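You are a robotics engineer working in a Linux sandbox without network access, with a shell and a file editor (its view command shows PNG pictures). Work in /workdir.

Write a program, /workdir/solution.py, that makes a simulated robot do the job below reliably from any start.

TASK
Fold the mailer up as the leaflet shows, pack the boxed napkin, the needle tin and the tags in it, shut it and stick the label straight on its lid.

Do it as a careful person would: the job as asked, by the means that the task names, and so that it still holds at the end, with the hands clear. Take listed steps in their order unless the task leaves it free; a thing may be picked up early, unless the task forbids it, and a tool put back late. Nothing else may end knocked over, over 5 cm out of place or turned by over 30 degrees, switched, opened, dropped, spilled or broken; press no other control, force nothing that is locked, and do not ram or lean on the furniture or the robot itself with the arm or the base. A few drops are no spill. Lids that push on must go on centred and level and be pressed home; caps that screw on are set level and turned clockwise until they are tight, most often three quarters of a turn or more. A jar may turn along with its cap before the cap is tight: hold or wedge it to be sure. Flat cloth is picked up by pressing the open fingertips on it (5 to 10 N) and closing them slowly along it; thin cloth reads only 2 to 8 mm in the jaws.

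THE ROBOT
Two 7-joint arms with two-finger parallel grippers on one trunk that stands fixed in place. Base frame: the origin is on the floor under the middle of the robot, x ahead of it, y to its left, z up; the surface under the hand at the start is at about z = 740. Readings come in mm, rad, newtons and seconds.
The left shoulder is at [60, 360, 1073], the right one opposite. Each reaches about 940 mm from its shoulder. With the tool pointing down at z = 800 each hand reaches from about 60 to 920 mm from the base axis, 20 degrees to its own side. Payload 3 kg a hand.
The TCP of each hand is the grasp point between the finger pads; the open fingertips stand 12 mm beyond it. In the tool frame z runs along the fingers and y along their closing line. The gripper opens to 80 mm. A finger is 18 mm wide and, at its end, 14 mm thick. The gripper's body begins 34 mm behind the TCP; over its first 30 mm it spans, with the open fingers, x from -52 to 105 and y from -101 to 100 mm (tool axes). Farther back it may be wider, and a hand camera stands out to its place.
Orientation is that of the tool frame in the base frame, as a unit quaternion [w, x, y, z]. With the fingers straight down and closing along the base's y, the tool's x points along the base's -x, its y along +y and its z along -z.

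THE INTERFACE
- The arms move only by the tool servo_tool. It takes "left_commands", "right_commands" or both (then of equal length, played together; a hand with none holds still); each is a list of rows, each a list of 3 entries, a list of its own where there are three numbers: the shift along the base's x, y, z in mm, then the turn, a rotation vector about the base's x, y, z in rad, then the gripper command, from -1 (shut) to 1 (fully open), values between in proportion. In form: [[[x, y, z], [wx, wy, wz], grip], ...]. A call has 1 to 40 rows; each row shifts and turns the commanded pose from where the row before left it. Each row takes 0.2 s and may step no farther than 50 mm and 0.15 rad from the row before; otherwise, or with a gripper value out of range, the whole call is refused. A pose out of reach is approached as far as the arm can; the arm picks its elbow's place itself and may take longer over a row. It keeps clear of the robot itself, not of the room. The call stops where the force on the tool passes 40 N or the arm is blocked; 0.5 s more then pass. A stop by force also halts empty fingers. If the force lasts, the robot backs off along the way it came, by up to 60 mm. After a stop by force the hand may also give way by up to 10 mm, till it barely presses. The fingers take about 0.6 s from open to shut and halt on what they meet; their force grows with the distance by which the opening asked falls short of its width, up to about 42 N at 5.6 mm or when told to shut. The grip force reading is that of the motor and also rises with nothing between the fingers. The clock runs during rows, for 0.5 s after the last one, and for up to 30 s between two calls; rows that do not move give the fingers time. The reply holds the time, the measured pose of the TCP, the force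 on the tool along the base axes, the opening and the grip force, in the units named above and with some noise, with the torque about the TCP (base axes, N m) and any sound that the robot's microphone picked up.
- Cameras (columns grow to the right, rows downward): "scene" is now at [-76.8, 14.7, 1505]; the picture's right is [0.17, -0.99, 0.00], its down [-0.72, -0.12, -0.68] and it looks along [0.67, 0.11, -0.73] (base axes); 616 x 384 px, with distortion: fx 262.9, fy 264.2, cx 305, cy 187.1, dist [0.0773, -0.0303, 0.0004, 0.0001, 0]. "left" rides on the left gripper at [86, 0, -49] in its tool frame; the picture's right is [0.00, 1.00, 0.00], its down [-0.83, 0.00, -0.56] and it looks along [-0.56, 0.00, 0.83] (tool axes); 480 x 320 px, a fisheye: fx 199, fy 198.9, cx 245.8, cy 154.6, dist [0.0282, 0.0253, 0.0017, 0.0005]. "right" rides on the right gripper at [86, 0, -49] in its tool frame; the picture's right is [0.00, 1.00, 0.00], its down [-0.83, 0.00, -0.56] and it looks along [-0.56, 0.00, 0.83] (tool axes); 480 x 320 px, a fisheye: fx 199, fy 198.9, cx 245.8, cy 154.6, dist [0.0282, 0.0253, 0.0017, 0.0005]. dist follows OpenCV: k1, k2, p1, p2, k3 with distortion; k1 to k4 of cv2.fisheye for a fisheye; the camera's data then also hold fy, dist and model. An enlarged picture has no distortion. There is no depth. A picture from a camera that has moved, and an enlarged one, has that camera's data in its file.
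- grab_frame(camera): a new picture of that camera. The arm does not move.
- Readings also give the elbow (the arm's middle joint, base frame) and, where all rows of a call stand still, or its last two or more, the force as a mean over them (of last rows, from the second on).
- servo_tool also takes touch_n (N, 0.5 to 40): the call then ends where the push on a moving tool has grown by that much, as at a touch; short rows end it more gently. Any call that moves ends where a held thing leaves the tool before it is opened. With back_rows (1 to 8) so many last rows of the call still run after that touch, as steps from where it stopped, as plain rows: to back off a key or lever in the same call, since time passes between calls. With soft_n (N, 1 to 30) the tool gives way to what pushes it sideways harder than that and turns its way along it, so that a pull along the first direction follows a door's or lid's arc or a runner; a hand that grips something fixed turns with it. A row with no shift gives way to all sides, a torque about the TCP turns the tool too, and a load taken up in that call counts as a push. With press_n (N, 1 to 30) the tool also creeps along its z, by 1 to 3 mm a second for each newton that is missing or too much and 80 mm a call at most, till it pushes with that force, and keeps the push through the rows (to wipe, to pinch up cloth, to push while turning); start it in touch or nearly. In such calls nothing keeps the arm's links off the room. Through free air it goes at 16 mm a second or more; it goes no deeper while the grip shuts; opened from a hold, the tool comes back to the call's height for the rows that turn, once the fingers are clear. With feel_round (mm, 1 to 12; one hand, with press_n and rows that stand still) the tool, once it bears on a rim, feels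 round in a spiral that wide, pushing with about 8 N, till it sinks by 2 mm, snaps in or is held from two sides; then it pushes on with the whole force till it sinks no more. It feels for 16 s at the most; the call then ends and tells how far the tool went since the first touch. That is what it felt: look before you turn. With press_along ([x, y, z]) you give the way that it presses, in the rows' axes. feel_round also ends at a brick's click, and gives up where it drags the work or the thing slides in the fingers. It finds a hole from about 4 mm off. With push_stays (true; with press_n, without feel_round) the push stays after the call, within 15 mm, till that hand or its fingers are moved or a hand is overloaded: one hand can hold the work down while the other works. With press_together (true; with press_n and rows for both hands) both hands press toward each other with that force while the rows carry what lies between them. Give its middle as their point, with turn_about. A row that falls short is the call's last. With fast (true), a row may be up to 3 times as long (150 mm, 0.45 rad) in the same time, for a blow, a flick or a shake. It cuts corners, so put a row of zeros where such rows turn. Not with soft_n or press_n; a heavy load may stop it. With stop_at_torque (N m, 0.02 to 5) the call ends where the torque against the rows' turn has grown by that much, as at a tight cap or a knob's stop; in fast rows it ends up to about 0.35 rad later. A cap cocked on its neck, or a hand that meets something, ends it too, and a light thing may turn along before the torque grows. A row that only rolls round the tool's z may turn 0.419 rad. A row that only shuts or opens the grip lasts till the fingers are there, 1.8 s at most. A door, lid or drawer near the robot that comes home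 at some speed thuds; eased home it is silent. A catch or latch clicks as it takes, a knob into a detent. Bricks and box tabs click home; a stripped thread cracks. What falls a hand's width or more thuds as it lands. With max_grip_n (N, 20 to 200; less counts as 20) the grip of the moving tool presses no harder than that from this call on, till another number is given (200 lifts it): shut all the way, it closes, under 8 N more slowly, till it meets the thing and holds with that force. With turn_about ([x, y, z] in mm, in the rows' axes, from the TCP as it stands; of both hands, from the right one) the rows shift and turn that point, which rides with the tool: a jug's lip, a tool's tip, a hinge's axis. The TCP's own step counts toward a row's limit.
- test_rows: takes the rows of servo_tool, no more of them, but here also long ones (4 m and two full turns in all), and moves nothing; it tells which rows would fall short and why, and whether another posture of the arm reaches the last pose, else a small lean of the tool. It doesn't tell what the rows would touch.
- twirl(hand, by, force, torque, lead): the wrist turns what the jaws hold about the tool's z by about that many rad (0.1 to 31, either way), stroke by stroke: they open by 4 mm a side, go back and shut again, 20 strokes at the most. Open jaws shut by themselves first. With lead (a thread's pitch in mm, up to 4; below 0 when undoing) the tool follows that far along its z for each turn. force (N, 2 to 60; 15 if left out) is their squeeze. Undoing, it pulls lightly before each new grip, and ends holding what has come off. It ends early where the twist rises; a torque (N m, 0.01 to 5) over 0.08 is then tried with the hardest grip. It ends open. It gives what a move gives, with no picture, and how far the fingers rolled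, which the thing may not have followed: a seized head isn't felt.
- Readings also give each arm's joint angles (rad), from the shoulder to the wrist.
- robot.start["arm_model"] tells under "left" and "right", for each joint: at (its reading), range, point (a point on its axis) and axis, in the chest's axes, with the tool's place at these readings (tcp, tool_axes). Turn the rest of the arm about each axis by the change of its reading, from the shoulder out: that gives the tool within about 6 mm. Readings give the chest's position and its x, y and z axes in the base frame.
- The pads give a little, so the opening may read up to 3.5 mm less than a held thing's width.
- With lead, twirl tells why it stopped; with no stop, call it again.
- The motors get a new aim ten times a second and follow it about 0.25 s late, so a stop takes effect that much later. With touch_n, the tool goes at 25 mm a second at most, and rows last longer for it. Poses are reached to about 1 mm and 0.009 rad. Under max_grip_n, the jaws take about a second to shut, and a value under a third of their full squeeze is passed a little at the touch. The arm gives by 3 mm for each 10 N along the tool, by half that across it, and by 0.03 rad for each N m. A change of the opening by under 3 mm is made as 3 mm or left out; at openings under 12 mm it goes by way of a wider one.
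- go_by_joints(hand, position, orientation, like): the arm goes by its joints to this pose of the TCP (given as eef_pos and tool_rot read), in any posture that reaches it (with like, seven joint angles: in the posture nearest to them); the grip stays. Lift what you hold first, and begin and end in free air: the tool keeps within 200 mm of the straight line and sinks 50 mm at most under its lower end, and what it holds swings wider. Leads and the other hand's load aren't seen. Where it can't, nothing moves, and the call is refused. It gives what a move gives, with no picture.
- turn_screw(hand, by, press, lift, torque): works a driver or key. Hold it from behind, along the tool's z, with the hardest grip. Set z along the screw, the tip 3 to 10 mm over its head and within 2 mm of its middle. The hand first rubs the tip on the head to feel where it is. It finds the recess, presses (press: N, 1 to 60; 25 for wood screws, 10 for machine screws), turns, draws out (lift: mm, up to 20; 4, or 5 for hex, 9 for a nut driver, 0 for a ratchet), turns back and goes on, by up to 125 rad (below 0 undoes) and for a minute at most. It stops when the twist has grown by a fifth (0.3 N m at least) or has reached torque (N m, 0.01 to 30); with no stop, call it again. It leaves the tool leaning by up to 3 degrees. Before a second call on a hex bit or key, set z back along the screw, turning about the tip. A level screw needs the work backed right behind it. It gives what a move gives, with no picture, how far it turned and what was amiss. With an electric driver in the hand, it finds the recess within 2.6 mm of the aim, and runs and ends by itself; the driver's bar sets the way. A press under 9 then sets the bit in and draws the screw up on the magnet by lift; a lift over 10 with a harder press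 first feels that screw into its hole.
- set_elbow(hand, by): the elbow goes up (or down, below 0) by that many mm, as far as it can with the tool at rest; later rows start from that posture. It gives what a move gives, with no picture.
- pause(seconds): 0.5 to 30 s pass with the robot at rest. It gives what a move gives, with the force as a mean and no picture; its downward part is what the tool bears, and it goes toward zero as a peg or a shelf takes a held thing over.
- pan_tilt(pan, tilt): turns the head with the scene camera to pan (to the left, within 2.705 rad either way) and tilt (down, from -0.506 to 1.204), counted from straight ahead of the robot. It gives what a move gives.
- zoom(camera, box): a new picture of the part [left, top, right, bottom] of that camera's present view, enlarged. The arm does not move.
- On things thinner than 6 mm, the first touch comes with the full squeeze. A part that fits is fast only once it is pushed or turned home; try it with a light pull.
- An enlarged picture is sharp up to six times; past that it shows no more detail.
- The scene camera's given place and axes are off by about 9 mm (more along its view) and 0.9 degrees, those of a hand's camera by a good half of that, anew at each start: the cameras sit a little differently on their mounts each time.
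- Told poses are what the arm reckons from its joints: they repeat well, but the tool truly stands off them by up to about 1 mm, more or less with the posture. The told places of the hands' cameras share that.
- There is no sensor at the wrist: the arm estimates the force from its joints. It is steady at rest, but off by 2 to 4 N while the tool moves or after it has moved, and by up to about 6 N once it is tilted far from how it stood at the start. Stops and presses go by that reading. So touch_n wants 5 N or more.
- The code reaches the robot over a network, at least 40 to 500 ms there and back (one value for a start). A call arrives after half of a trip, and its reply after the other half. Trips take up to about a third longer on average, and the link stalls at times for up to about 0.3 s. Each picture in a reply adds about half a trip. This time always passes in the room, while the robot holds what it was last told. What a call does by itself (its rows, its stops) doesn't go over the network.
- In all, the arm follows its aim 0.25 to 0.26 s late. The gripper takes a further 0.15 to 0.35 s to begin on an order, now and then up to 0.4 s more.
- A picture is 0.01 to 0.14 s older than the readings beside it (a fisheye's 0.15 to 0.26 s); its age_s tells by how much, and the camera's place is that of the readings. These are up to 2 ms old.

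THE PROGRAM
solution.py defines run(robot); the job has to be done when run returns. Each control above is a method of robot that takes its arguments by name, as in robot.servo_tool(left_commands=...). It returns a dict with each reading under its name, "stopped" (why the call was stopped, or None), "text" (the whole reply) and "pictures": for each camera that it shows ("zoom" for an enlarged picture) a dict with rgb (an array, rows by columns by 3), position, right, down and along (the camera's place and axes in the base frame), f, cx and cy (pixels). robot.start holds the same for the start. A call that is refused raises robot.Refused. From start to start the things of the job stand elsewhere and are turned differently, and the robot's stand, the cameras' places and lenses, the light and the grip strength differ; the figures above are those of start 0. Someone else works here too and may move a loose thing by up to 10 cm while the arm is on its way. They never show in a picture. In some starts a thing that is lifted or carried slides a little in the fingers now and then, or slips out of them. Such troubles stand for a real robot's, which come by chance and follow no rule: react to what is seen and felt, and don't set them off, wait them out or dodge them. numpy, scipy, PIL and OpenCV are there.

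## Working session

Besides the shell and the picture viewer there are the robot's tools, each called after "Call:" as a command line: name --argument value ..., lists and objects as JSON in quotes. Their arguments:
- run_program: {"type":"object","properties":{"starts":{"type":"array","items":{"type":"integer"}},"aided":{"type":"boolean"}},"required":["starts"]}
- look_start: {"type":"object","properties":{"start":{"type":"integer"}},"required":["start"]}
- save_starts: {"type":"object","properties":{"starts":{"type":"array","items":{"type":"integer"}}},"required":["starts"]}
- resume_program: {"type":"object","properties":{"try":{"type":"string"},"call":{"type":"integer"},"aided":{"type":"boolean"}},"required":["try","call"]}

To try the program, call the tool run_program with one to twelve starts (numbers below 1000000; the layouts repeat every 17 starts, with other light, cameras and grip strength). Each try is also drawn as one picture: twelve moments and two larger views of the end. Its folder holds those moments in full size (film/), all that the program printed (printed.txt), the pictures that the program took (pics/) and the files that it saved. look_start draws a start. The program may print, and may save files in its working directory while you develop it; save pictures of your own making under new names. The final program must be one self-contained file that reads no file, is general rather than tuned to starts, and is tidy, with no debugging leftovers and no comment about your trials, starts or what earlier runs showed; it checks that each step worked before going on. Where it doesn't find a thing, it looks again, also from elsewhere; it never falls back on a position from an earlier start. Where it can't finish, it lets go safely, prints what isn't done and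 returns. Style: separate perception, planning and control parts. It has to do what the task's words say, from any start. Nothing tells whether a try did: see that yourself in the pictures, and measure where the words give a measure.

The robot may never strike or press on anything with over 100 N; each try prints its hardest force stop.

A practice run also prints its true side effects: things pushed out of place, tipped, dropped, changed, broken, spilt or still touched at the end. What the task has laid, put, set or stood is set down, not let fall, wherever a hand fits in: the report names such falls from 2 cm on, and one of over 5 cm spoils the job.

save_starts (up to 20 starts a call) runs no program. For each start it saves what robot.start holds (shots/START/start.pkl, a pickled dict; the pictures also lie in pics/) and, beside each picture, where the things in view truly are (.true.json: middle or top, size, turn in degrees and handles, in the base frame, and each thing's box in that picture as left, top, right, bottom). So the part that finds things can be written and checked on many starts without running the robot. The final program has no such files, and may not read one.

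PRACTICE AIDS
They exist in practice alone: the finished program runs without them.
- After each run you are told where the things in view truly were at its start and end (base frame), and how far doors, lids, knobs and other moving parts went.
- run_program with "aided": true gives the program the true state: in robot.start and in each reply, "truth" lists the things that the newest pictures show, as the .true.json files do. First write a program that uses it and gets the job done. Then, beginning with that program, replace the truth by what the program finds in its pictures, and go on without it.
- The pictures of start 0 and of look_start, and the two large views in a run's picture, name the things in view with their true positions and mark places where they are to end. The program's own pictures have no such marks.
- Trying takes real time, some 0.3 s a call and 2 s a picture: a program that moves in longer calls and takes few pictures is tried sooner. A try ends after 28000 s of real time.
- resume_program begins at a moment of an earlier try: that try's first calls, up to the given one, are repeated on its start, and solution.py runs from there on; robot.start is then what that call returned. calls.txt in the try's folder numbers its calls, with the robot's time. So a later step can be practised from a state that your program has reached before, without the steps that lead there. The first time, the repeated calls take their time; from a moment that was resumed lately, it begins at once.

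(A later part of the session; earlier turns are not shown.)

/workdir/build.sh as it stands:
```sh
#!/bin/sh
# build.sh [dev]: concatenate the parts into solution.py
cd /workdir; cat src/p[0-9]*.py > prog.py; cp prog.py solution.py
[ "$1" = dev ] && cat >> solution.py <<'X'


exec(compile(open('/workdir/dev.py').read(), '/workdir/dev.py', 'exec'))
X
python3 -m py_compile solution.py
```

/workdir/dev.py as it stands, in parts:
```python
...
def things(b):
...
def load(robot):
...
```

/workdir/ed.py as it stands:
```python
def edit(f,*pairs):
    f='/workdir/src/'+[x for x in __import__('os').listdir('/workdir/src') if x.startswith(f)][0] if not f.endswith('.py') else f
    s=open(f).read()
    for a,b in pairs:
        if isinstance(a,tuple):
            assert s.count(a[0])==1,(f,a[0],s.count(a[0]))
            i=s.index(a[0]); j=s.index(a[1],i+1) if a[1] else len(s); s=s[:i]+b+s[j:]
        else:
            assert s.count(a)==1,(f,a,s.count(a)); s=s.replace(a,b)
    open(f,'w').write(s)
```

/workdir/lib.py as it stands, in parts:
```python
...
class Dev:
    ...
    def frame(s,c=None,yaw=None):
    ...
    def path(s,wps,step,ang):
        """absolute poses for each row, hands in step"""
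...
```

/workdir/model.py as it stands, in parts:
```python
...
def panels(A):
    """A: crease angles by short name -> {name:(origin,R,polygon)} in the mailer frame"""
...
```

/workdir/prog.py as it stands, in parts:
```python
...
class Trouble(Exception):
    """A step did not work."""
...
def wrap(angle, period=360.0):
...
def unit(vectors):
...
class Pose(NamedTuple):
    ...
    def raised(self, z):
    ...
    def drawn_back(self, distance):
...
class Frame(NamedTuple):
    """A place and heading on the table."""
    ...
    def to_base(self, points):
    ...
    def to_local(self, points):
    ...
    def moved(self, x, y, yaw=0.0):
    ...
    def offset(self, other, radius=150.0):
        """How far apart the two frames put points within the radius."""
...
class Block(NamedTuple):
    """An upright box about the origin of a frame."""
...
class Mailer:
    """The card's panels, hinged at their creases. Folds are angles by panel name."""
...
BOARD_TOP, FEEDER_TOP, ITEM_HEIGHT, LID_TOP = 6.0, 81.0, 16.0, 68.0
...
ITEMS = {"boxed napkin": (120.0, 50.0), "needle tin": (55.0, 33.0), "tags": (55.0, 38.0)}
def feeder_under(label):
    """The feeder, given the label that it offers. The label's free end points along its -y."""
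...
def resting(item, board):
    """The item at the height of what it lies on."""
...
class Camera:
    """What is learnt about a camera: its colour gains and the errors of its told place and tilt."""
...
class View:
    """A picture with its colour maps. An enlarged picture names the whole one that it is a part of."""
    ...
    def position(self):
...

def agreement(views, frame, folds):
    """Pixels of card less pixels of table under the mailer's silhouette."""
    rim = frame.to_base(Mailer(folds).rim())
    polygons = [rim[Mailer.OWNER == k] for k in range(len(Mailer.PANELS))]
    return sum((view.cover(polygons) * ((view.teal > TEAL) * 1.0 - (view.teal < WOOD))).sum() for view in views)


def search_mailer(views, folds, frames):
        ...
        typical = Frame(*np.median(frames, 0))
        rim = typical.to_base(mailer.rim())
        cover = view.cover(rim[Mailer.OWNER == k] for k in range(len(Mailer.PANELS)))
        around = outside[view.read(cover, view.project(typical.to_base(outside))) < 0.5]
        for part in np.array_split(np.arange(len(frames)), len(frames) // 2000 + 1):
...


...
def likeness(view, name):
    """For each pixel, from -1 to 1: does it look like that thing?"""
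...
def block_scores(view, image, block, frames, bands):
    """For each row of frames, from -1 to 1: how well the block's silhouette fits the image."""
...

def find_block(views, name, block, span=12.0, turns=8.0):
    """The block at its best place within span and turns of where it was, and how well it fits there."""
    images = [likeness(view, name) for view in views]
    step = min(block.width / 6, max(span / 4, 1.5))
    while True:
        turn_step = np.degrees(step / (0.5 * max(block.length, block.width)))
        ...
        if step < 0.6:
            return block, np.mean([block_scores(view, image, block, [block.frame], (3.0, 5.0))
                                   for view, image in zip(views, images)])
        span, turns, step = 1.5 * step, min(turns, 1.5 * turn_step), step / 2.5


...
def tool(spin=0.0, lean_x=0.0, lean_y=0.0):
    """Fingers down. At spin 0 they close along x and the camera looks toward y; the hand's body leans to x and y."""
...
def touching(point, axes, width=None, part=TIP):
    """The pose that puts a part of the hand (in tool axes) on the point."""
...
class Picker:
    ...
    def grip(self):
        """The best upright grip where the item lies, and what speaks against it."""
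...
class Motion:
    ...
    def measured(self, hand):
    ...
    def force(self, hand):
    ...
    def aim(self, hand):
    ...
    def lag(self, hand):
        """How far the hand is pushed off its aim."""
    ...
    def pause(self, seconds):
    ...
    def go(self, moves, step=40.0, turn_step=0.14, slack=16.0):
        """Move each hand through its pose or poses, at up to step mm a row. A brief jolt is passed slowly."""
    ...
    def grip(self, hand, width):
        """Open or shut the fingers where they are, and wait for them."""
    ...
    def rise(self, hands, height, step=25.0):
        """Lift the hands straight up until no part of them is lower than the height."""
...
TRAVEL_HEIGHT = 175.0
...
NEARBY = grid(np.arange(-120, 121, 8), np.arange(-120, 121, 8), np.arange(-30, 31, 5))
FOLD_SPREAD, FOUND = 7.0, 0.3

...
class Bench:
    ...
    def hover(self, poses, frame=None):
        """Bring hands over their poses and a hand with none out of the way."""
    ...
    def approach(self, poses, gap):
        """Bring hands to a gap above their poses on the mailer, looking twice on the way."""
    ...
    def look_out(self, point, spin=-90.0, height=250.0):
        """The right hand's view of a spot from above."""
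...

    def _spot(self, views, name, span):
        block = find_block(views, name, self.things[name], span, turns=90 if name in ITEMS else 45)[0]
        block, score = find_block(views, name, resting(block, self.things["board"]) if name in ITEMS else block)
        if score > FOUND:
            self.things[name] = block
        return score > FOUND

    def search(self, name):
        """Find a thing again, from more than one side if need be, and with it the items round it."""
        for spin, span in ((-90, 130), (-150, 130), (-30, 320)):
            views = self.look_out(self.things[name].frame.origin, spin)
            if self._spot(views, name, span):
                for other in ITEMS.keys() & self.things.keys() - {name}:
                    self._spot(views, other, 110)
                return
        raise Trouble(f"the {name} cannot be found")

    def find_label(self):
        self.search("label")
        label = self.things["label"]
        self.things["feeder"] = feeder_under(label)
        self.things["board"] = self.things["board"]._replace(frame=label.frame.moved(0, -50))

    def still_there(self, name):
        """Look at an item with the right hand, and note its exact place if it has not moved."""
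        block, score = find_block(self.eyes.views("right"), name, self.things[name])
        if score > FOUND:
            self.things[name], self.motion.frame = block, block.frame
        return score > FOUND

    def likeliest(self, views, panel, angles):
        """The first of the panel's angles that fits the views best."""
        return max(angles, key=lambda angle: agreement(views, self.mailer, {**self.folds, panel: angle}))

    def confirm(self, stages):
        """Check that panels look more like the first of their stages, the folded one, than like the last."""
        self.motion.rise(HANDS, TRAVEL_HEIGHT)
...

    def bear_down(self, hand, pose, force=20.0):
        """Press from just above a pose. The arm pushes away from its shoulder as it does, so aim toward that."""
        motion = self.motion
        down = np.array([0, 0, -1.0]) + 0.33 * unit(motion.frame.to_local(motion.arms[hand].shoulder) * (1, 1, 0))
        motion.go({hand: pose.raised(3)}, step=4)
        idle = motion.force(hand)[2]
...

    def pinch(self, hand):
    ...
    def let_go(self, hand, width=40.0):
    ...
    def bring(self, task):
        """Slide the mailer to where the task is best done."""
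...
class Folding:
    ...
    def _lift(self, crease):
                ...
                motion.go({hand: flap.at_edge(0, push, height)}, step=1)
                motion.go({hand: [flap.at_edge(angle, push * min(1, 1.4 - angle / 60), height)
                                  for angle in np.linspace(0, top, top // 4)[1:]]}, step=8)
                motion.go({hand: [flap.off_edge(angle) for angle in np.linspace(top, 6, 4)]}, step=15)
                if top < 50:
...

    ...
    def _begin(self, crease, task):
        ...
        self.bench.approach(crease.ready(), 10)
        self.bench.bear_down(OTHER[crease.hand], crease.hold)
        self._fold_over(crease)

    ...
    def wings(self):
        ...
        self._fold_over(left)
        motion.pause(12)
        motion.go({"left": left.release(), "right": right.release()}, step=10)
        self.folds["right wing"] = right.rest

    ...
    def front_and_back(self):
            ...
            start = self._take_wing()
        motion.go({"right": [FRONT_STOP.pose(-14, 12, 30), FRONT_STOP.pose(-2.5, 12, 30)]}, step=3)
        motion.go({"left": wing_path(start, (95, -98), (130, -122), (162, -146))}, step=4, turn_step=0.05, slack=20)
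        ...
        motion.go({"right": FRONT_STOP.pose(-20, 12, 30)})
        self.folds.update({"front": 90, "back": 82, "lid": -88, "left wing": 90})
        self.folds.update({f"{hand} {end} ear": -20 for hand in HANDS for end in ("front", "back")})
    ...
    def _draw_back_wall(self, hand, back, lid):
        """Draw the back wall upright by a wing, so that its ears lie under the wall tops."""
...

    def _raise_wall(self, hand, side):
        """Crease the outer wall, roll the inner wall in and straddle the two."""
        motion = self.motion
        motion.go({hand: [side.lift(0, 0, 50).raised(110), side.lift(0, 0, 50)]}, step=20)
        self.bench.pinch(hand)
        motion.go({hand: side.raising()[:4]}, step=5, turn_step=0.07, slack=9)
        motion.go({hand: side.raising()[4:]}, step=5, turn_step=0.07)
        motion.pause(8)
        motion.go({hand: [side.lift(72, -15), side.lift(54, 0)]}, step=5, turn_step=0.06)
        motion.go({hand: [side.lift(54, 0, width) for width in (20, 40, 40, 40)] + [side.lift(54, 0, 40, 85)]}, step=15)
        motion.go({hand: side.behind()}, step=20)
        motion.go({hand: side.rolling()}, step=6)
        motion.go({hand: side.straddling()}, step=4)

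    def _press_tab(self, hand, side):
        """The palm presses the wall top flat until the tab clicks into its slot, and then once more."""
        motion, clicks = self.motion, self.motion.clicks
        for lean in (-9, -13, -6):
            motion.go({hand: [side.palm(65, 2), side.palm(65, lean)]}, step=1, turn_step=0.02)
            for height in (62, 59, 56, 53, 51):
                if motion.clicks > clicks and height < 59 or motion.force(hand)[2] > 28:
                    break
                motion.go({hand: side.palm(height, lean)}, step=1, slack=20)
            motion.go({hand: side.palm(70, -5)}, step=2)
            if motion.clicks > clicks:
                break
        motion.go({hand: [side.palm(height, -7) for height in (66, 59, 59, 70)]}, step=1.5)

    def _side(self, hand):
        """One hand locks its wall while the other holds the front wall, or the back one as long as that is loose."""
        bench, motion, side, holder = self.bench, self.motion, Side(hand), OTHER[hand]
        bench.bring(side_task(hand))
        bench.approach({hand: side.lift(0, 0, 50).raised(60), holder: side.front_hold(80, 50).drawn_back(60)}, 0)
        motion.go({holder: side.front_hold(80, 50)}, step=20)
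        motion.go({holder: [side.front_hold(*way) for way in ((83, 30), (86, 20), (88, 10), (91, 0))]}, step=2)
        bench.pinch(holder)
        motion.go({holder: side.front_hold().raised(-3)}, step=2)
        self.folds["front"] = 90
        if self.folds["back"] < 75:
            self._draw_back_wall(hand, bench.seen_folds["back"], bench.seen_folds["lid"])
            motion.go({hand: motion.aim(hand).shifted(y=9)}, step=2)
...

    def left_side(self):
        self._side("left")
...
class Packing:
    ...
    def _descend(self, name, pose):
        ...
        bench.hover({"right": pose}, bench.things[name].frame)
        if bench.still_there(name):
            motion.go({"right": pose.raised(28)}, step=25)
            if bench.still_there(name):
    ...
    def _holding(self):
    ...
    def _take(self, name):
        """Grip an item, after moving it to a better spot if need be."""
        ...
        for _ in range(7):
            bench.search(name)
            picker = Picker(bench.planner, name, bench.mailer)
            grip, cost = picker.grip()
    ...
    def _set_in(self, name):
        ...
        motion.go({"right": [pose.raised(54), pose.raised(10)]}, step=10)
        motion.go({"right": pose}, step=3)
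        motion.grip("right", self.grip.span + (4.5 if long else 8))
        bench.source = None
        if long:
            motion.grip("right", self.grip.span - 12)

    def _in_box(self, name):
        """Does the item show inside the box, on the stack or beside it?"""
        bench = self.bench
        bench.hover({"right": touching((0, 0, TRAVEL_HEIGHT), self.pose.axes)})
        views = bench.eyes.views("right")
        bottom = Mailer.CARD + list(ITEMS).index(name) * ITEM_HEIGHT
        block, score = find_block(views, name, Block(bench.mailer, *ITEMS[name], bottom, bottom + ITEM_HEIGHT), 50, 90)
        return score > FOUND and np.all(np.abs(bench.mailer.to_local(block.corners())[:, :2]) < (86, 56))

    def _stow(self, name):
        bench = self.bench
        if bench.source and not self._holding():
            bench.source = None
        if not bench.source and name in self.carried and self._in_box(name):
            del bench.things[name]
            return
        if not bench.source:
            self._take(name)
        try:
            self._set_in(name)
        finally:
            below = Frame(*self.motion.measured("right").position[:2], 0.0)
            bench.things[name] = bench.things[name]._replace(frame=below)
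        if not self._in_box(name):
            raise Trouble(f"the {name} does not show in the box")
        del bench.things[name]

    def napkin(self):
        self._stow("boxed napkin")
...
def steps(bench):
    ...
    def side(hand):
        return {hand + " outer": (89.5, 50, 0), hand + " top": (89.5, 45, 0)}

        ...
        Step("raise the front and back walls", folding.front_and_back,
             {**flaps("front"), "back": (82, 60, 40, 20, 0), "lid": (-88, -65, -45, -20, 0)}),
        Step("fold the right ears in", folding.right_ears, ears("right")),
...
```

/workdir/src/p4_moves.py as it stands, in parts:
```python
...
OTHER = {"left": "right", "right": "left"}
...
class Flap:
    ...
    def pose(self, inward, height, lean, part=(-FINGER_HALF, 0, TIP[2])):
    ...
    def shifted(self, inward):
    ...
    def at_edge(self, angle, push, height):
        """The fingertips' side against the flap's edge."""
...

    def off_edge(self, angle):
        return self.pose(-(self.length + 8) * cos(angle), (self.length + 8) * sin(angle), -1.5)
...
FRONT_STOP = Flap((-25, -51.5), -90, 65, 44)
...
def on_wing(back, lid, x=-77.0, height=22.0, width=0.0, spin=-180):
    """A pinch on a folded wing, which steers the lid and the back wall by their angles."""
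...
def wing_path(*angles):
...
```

```bash
cd /workdir && cat > /tmp/e1.py <<'E'
import sys; sys.path.insert(0,'/workdir')
from ed import edit
edit('p2',
('''def agreement(views, frame, folds):
    """Pixels of card less pixels of table under the mailer's silhouette."""
    rim = frame.to_base(Mailer(folds).rim())
    polygons = [rim[Mailer.OWNER == k] for k in range(len(Mailer.PANELS))]
''','''def panels(frame, folds, outside=0.0):
    """The outlines of the mailer's panels in space."""
    rim = frame.to_base(Mailer(folds).rim(outside))
    return [rim[Mailer.OWNER == k] for k in range(len(Mailer.PANELS))]


def agreement(views, frame, folds):
    """Pixels of card less pixels of table under the mailer's silhouette."""
    polygons = panels(frame, folds)
'''),
('''        rim = typical.to_base(mailer.rim())
        cover = view.cover(rim[Mailer.OWNER == k] for k in range(len(Mailer.PANELS)))
''','''        cover = view.cover(panels(typical, folds))
'''),
('''def find_block(views, name, block, span=12.0, turns=8.0):
    """The block at its best place within span and turns of where it was, and how well it fits there."""
    images = [likeness(view, name) for view in views]
    step = min(block.width / 6, max(span / 4, 1.5))
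''','''def find_block(views, name, block, span=12.0, turns=8.0, ignored=()):
    """The block at its best place within span and turns of where it was, and how well it fits there.

    What shows within the ignored polygons is taken for something else. Of the tin, only the lid is coloured.
    """
    images = [np.minimum(likeness(view, name), 1 - 2 * view.cover(ignored)) for view in views]
    bottom, block = block.bottom, block._replace(bottom=block.top - 2) if name == "needle tin" else block
    step = min(block.width / 6, max(span / 4, 1.5))
'''),
('''            return block, np.mean([block_scores(view, image, block, [block.frame], (3.0, 5.0))
                                   for view, image in zip(views, images)])
''','''            scores = [block_scores(view, image, block, [block.frame], (3.0, 5.0)) for view, image in zip(views, images)]
            return block._replace(bottom=bottom), np.mean(scores)
'''))
edit('p7',
(('    def _spot(self, views, name, span):','    def likeliest('),'''    def _spot(self, views, name, span):
        """Note where a thing shows outside the mailer: at its old place, or clearly better somewhere else."""
        ignored = panels(self.mailer, self.folds, 10)
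        near = find_block(views, name, self.things[name], ignored=ignored)
        block = find_block(views, name, self.things[name], span, 90 if name in ITEMS else 45, ignored)[0]
        far = find_block(views, name, resting(block, self.things["board"]) if name in ITEMS else block, ignored=ignored)
        if far[1] > max(CLEAR, near[1] + 0.15) or near[1] > FOUND:
            self.things[name] = (far if far[1] > max(CLEAR, near[1] + 0.15) else near)[0]
            return True
        return False

    def search(self, name):
        """Look for a thing, from more than one side if need be, and with it for the items round it."""
        for spin, span in ((-90, 130), (-150, 130), (-30, 320)):
            views = self.look_out(self.things[name].frame.origin, spin)
            if self._spot(views, name, span):
                for other in ITEMS.keys() & self.things.keys() - {name}:
                    self._spot(views, other, 110)
                return True
        return False

    def find_label(self):
        if not self.search("label"):
            raise Trouble("the label cannot be found")
        label = self.things["label"]
        self.things["feeder"] = feeder_under(label)
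        self.things["board"] = self.things["board"]._replace(frame=label.frame.moved(0, -50))

    def still_there(self, name, refine=True):
        """Look at a thing with the right hand, and note its exact place if it has not moved."""
        block, score = find_block(self.eyes.views("right"), name, self.things[name])
        if score > FOUND and refine:
            self.things[name], self.motion.frame = block, block.frame
        return score > FOUND and block.frame.offset(self.things[name].frame, 20) < 9

'''),
('FOLD_SPREAD, FOUND = 7.0, 0.3','FOLD_SPREAD, FOUND, CLEAR = 7.0, 0.3, 0.48'),
('''    def bear_down(self, hand, pose, force=20.0):
        """Press from just above a pose. The arm pushes away from its shoulder as it does, so aim toward that."""
        motion = self.motion
        down = np.array([0, 0, -1.0]) + 0.33 * unit(motion.frame.to_local(motion.arms[hand].shoulder) * (1, 1, 0))
''','''    def bear_down(self, hand, pose, against=(0, 0, 0), force=20.0):
        """Press from just above a pose, braced in a direction. The arm's give has to be offset toward its shoulder."""
        motion = self.motion
        shoulder = unit(motion.frame.to_local(motion.arms[hand].shoulder) * (1, 1, 0))
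        down = np.array([0, 0, -1.0]) + 0.33 * shoulder + 0.28 * np.array(against)
'''),
('self.bench.bear_down(OTHER[crease.hand], crease.hold)','self.bench.bear_down(OTHER[crease.hand], crease.hold, crease.flap.outward)'),
('''                motion.go({hand: [flap.at_edge(angle, push * min(1, 1.4 - angle / 60), height)
                                  for angle in np.linspace(0, top, top // 4)[1:]]}, step=8)
''','''                motion.go({hand: flap.stroke(top, push, height)}, step=8)
'''),
('''        motion.pause(12)
        motion.go({"left": wing_path((162, -146), (130, -122), (100, -92))}, step=6, turn_step=0.05)
''','''        for further in (6, 11, 15, 19):
            if motion.force("left")[1] < 18:
                motion.go({"left": on_wing(162, -146).shifted(y=-further)}, step=1.5, slack=25)
        motion.pause(12)
        motion.go({"left": on_wing(162, -146)}, step=3, slack=25)
        motion.go({"left": wing_path((162, -146), (130, -122), (100, -92))}, step=6, turn_step=0.05)
'''),
('[FRONT_STOP.pose(-14, 12, 30), FRONT_STOP.pose(-2.5, 12, 30)]','[FRONT_STOP.pose(-14, 11, 30), FRONT_STOP.pose(-2.5, 11, 30)]'),
('"back": 82, "lid": -88, "left wing": 90','"back": 85, "lid": -88, "left wing": 90'),
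(('    def _raise_wall(self, hand, side):','    def left_side(self):'),'''    def _raise_wall(self, hand, side):
        """Crease the outer wall by its inner wall, and let it spring back half way."""
        motion = self.motion
        motion.go({hand: [side.lift(0, 0, 50).raised(110), side.lift(0, 0, 50)]}, step=20)
        self.bench.pinch(hand)
        motion.go({hand: side.raising()[:4]}, step=5, turn_step=0.07, slack=9)
        motion.go({hand: side.raising()[4:]}, step=5, turn_step=0.07)
        self.folds.update({hand + " outer": 48, hand + " inner": 15})
        motion.pause(8)
        motion.go({hand: [side.lift(72, -15), side.lift(54, 0)]}, step=5, turn_step=0.06)
        motion.go({hand: [side.lift(54, 0, width) for width in (20, 40, 40, 40)] + [side.lift(54, 0, 40, 85)]}, step=15)

    def _roll_in(self, hand, side):
        """Bring the inner wall down over the ears, with a finger on either side of the double wall."""
        motion = self.motion
        if self.folds[hand + " inner"] < 40:
            motion.go({hand: side.behind()}, step=20)
            motion.go({hand: side.rolling()}, step=6)
            motion.go({hand: side.straddling()}, step=4)
        else:
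            motion.go({hand: side.regaining()}, step=6)
        self.folds.update({hand + " outer": 51, hand + " top": 40, hand + " inner": 62})
        motion.go({hand: side.squeezing()})

    def _press_tab(self, hand, side, lean):
        """The inner finger pushes the tab over its slot and the palm presses it down. Tells whether it clicked."""
        motion, clicks = self.motion, self.motion.clicks
        motion.go({hand: [side.palm(70, 2), side.palm(70, lean)]}, step=1, turn_step=0.02)
        outward = side.side * np.clip(3.5 + side.side * motion.lag(hand)[0], 0, 3)
        for height in (69, 65, 62, 59, 56, 53, 51):
            if motion.clicks > clicks and height < 59 or motion.force(hand)[2] > 28:
                break
            motion.go({hand: side.palm(height, lean).shifted(x=outward)}, step=1, slack=20)
        motion.go({hand: side.palm(70, -5)}, step=2)
        if motion.clicks > clicks:
            motion.go({hand: [side.palm(height, -7) for height in (66, 59, 59, 70)]}, step=1.5)
        return motion.clicks > clicks

    def _side(self, hand):
        """One hand locks its wall while the other holds the front wall, or the back one if its ear is in the way."""
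        bench, motion, side, holder = self.bench, self.motion, Side(hand), OTHER[hand]
        bench.bring(side_task(hand))
        bench.approach({hand: side.lift(0, 0, 50).raised(60), holder: side.front_hold(80, 50).drawn_back(60)}, 0)
        motion.go({holder: side.front_hold(80, 50)}, step=20)
        motion.go({holder: [side.front_hold(*way) for way in ((83, 30), (86, 20), (88, 10), (91, 0))]}, step=2)
        bench.pinch(holder)
        motion.go({holder: side.front_hold().raised(-3)}, step=2)
        self.folds["front"] = 90
        if self.folds["back"] < 80:
            self._draw_back_wall(hand, bench.seen_folds["back"], bench.seen_folds["lid"])
            motion.go({hand: motion.aim(hand).shifted(y=9)}, step=2)
            bench.let_go(hand)
            motion.rise([hand], 140)
            self.folds["back"] = 84
        if self.folds.get(hand + " outer", 0) < 25:
            self._raise_wall(hand, side)
        self._roll_in(hand, side)
        if not any(self._press_tab(hand, side, lean) for lean in (-9, -10)) and "back" not in bench.fixed:
            bench.let_go(holder)
            motion.go({holder: [motion.aim(holder).shifted(x=-40 * side.side, z=60),
                                touching((-135 * side.side, 60, 160), tool(), 50)]}, step=25)
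            self._draw_back_wall(holder, 78, -88)
            any(self._press_tab(hand, side, lean) for lean in (-10, -13, -13))
        motion.go({hand: [side.palm(72, 0, 26)] * 3 + [side.palm(150, 0, 26).shifted(x=3 * side.side)]}, step=15)
        bench.let_go(holder)
        bench.confirm({hand + " outer": (89.5, 51)})
        locked = ["front", "back", *(f"{hand} {part}" for part in ("outer", "top", "inner", "front ear", "back ear"))]
        self.folds.update(dict.fromkeys(locked, 89.5))
        bench.fixed.update(locked)

'''))
edit('p4',('''    def off_edge(self, angle):''','''    def stroke(self, top, push, height):
        """Up to an angle. The push along the flap keeps its crease on the table."""
        return [self.at_edge(angle, push * np.interp(angle, (0, 25, 38, 50), (1, 1.25, 1.15, 0.7)), height)
                for angle in np.linspace(0, top, top // 4)[1:]]

    def off_edge(self, angle):'''))
edit('p8',
('''            if bench.still_there(name):
                motion.go({"right": [pose.raised(24), pose]}''','''            if bench.still_there(name, refine=False):
                motion.go({"right": [pose.raised(24), pose]}'''),
('''            bench.search(name)
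            picker''','''            if not bench.search(name):
                raise Trouble(f"the {name} cannot be found")
            picker'''),
('''        motion.go({"right": pose}, step=3)
        motion.grip("right", self.grip.span + (4.5''','''        motion.go({"right": pose}, step=3)
        if not self._holding():
            raise Trouble(f"the {name} has left the fingers")
        motion.grip("right", self.grip.span + (4.5'''),
(('    def _in_box(self, name):','    def napkin(self):'),'''    def _in_box(self, name):
        """Does the item show at its place on the stack?"""
        bench = self.bench
        bench.hover({"right": touching((0, 0, TRAVEL_HEIGHT), self.pose.axes)})
        bottom = Mailer.CARD + list(ITEMS).index(name) * ITEM_HEIGHT
        expected = Block(bench.mailer.moved(0, 0, self.grip.spin % 180 - 90), *ITEMS[name], bottom, bottom + ITEM_HEIGHT)
        return find_block(bench.eyes.views("right"), name, expected, span=18, turns=25)[1] > FOUND

    def _stow(self, name):
        """An item that was let go or lost on the way is packed if it shows in the box, or nowhere outside it."""
        bench = self.bench
        if bench.source and not self._holding():
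            bench.source = None
        if bench.source or name not in self.carried or not self._in_box(name) and bench.search(name):
            if not bench.source:
                self._take(name)
            try:
                self._set_in(name)
            finally:
                below = Frame(*self.motion.measured("right").position[:2], 0.0)
                bench.things[name] = bench.things[name]._replace(frame=below)
            if not self._in_box(name):
                raise Trouble(f"the {name} does not show in the box")
        del bench.things[name]

'''))
edit('p9',('''        return {hand + " outer": (89.5, 50, 0), hand + " top": (89.5, 45, 0)}''','''        return {hand + " outer": (89.5, 50, 0)}'''),
('"back": (82, 60, 40, 20, 0)','"back": (85, 60, 40, 20, 0)'))
E
python3 /tmp/e1.py && ./build.sh dev && grep -n "pause" runs/089_start10/calls.txt | awk '{print}' | grep -E " (395|396|681|680)\.[0-9]" ; head -3 runs/089_start10/calls.txt; grep -n "in_box" src/p4_moves.py
```

```text
263:263 396.1 s pause
405:405 681.2 s pause
1 2.1 s go_by_joints
2 3.1 s go_by_joints
3 4.2 s pause
275:    def in_box(self, level, turned):
```

```bash
cd /workdir && python3 - <<'E'
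from ed import edit
edit('p8',('Block(bench.mailer.moved(0, 0, self.grip.spin % 180 - 90), *ITEMS[name], bottom, bottom + ITEM_HEIGHT)','Block(bench.mailer, *ITEMS[name], bottom, bottom + ITEM_HEIGHT)'))
E
./build.sh dev; cat > /tmp/t9.py <<'E'
import pickle,sys,numpy as np
sys.path.insert(0,'/workdir')
from prog import *
np.set_printoptions(precision=1,suppress=True)
P,c=pickle.load(open(sys.argv[1]+'/pics.pkl','rb'))
cams={}
for k,(g,e) in c.items():
    cams[k]=Camera.__new__(Camera); cams[k].gains,cams[k].errors=g,e
for i,(control,kw,pics,truth,t) in enumerate(P[-22:]):
    if control!='grab_frame' or kw['camera']!='right': continue
    v=View(cams['right'],pics['right']); out=''
    for m in truth:
        if m['name'] in ITEMS:
            x,y,z=m['centre']; b=Block(Frame(x+4,y-3,m['yaw']+3),*ITEMS[m['name']],z-740-8,z-740+8)
            f,s=find_block([v],m['name'],b,18,25); out+=f" | {m['name'][-6:]} z{z-740:.0f} {f.frame.to_local(m['centre'])[:2]} {wrap(m['yaw']-f.frame.yaw,180):.1f} s{s:.2f}"
    print(i,out)
E
python3 /tmp/t9.py runs/089_start0
```

```text
0  | napkin z14 [ 2.4 -5.7] -5.0 s0.53 | le tin z14 [-2.6 -1. ] 2.3 s0.29 | tags z14 [ 0.3 -0.6] 0.5 s0.73
1  | napkin z14 [-2.7 -3.7] 2.3 s0.75 | le tin z14 [-0.4 -3.9] 0.5 s0.96 | tags z14 [-1.3  1. ] 0.5 s0.80
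2  | napkin z14 [-3.3 -0.9] 1.2 s0.97 | le tin z14 [-1.6 -1.4] 0.4 s1.00 | tags z14 [-2.3  1.3] 0.4 s0.31
3  | napkin z14 [-2.7 -0.4] 0.9 s0.82 | le tin z14 [-2.1 -1.7] 0.3 s1.00 | tags z14 [0.3 2.1] -11.1 s0.12
4  | napkin z176 [-0.2 -2.1] -0.8 s0.69 | le tin z14 [-8.9 -8.3] -13.5 s0.36 | tags z14 [22.6 -6.6] -14.0 s0.03
5  | napkin z107 [-0.8 -1.8] 0.6 s0.65 | le tin z14 [-7.5 -5. ] -22.4 s0.38 | tags z14 [5.3 0.3] 0.5 s0.53
7  | napkin z82 [ 1. -1.] 0.6 s0.70 | le tin z14 [-7.9 -5.3] -20.8 s0.38 | tags z14 [ 8.7 -0.1] -1.3 s0.49
8  | napkin z11 [ 1.5 -2.8] 0.6 s0.56 | le tin z14 [-7.6 -7.9] -11.3 s0.51 | tags z14 [-15.7  -7.9] -33.9 s0.08
9  | napkin z11 [ 16.5 -26.1] 22.1 s0.03 | le tin z14 [-1.2 -4.2] -0.0 s0.98 | tags z14 [-1.2  0.2] -0.0 s0.82
10  | napkin z11 [16.9 -8.9] -21.9 s0.36 | le tin z14 [ 0.3 -3.2] 0.5 s0.99 | tags z14 [-3.5 -3. ] -0.7 s0.44
11  | napkin z11 [ 21.7 -26.5] 8.0 s0.05 | le tin z14 [ 0.9 -3.7] 1.3 s0.86 | tags z14 [-3.3 -1.5] 1.0 s0.97
12  | napkin z11 [ 3.4 -0.5] 0.1 s0.56 | le tin z177 [ 2.3 -2.3] 0.5 s0.83 | tags z14 [40.4 -6.5] 43.9 s0.00
13  | napkin z11 [-11.   -0.8] 0.2 s0.54 | le tin z107 [ 2.1 -2.1] 3.2 s0.73 | tags z14 [40.4 -6.5] 43.9 s0.00
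14  | napkin z11 [ 3.6 -0.6] 0.4 s0.43 | le tin z27 [ 0.5 -2.4] 1.6 s0.93 | tags z14 [40.4 -6.5] 43.9 s0.00
15  | napkin z11 [ 3.4 -0.5] -0.1 s0.43 | le tin z27 [ 0.5 -2.5] 1.1 s0.93 | tags z14 [40.4 -6.5] 43.9 s0.00
16  | napkin z11 [-0.   3.7] 1.7 s0.45 | le tin z27 [-1.9 -2.2] 0.5 s0.68 | tags z14 [40.4 -6.5] 43.9 s0.00
17  | napkin z11 [ 2.6 -1.6] 0.5 s0.42 | le tin z27 [ 0.  -3.2] 1.1 s0.91 | tags z14 [40.4 -6.5] 43.9 s0.00
18  | napkin z11 [ 3.8 -1.3] -0.4 s0.43 | le tin z27 [ 0.1 -3.4] 0.5 s0.93 | tags z14 [40.4 -6.5] 43.9 s0.00
19  | napkin z11 [4.5 2.2] 1.2 s0.43 | le tin z27 [-1.7 -4.2] -0.9 s0.65 | tags z14 [40.4 -6.5] 43.9 s0.00
20  | napkin z11 [ 1.6 -1.2] -0.2 s0.46 | le tin z27 [-1.1 -2.7] 0.5 s0.96 | tags z14 [40.4 -6.5] 43.9 s0.00
```

Call:
resume_program --try "089_start10" --call 405 --aided true

```text
start 10: the program ran to its end; ended at 1296 s after 394 calls; force stops 2, the hardest at 40 N; side effects: none; picture: runs/090_start10/film.png
truly, at the start (base frame, mm): mailer middle [453.0, 136.0, 741.0], turned -86.0 degrees; boxed napkin middle [512.0, -239.0, 754.0], turned -173.0 degrees; mailer inside top [457.0, 136.0, 743.0], turned -86.0 degrees; needle tin middle [553.0, -155.0, 754.0], turned -180.0 degrees; tags middle [457.0, -163.0, 754.0], turned -171.0 degrees; label middle [521.0, -334.0, 821.0], turned -175.0 degrees; mailer back wall middle [537.0, 142.0, 741.0], turned to -0.0 degrees (shut 90.0, open 0.0); mailer lid middle [619.0, 149.0, 741.0], turned to -0.0 degrees (shut 90.0, open 0.0); label feeder middle [525.0, -379.0, 783.0], turned -175.0 degrees; mailer left lid wing middle [611.0, 249.0, 741.0], turned to 0.0 degrees (shut 90.0, open 0.0); mailer left back ear middle [527.0, 250.0, 741.0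], turned to 0.0 degrees (shut 90.0, open 0.0); mailer right lid wing middle [626.0, 48.0, 741.0], turned to 0.0 degrees (shut 90.0, open 0.0); mailer right back ear middle [544.0, 35.0, 741.0], turned to 0.0 degrees (shut 90.0, open 0.0); mailer tuck flap middle [698.0, 155.0, 741.0], turned to -0.0 degrees (shut 90.0, open 0.0); mailer left outer wall middle [444.0, 257.0, 741.0], turned to -0.0 degrees (shut 90.0, open 0.0); mailer right outer wall middle [462.0, 15.0, 741.0], turned to -0.0 degrees (shut 90.0, open 0.0)
truly, at the end (base frame, mm): mailer middle [470.0, 210.0, 741.0], turned -85.0 degrees; boxed napkin middle [470.0, 229.0, 751.0], turned 95.0 degrees; mailer inside top [474.0, 210.0, 743.0], turned -85.0 degrees; needle tin middle [552.0, -156.0, 754.0], turned -180.0 degrees; tags middle [457.0, -163.0, 754.0], turned -171.0 degrees; label middle [521.0, -334.0, 821.0], turned -175.0 degrees; label feeder middle [525.0, -379.0, 783.0], turned -175.0 degrees; order board middle [516.0, -283.0, 743.0], turned -175.0 degrees; mailer left wall top middle [462.0, 295.0, 806.0], turned to 90.8 degrees (shut 90.0, open 0.0); mailer left lid wing middle [566.0, 293.0, 831.0], turned to 96.2 degrees (shut 90.0, open 0.0); mailer left outer wall middle [462.0, 298.0, 774.0], turned to 89.6 degrees (shut 90.0, open 0.0); mailer left inner wall middle [463.0, 291.0, 775.0], turned to 88.6 degrees (shut 90.0, open 0.0); mailer left back ear middle [492.0, 297.0, 773.0], turned to 89.4 degrees (shut 90.0, open 0.0); teal stitched napkin middle [686.0, 702.0, 741.0], its own corners [[818.0, 581.0, 741.0], [809.0, 825.0, 742.0], [562.0, 818.0, 741.0], [571.0, 575.0, 743.0]], 100% lying open; mailer lid middle [574.0, 219.0, 808.0], turned to -86.0 degrees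 (shut 90.0, open 0.0); mailer front wall middle [418.0, 205.0, 774.0], turned to 88.1 degrees (shut 90.0, open 0.0)
truly, parts that move: mailer back wall turns from 90 (shut) to 0 (open) degrees: -0 at the start, -0.1 to 145.3 on the way, 87.6 at the end; mailer lid turns from 90 (shut) to 0 (open) degrees: -0 at the start, -140 to 3.4 on the way, -86 at the end; mailer left lid wing turns from 90 (shut) to 0 (open) degrees: 0 at the start, 0 to 170.8 on the way, 96.2 at the end; mailer left back ear turns from 90 (shut) to 0 (open) degrees: 0 at the start, -20.8 to 149.9 on the way, 89.4 at the end; mailer right lid wing turns from 90 (shut) to 0 (open) degrees: 0 at the start, 0 to 172 on the way, 86.2 at the end; mailer right back ear turns from 90 (shut) to 0 (open) degrees: 0 at the start, -8.7 to 145.1 on the way, 84.2 at the end; mailer tuck flap turns from 90 (shut) to 0 (open) degrees: -0 at the start, -0 to 115 on the way, 66.2 at the end; mailer left outer wall turns from 90 (shut) to 0 (open) degrees: -0 at the start, -2.2 to 90.5 on the way, 89.6 at the end
Trying to lock the right wall: the right outer is not folded.
Trying to lock the right wall: the right outer is not folded.
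Trying to pack the needle tin: the mailer does not look as it should.
Trying to pack the needle tin: the mailer does not look as it should.
Trying to pack the needle tin: the mailer does not look as it should.
Trying to pack the needle tin: the mailer does not look as it should.
FAILED needle_tin
end r824 F88 B88 L-86 T66 lo90 lt91 li89 lfe89 lbe89 lw96 ro50 rt44 ri64 rfe89 rbe84 rw86  napkin(-19,3,11)y0.0
```

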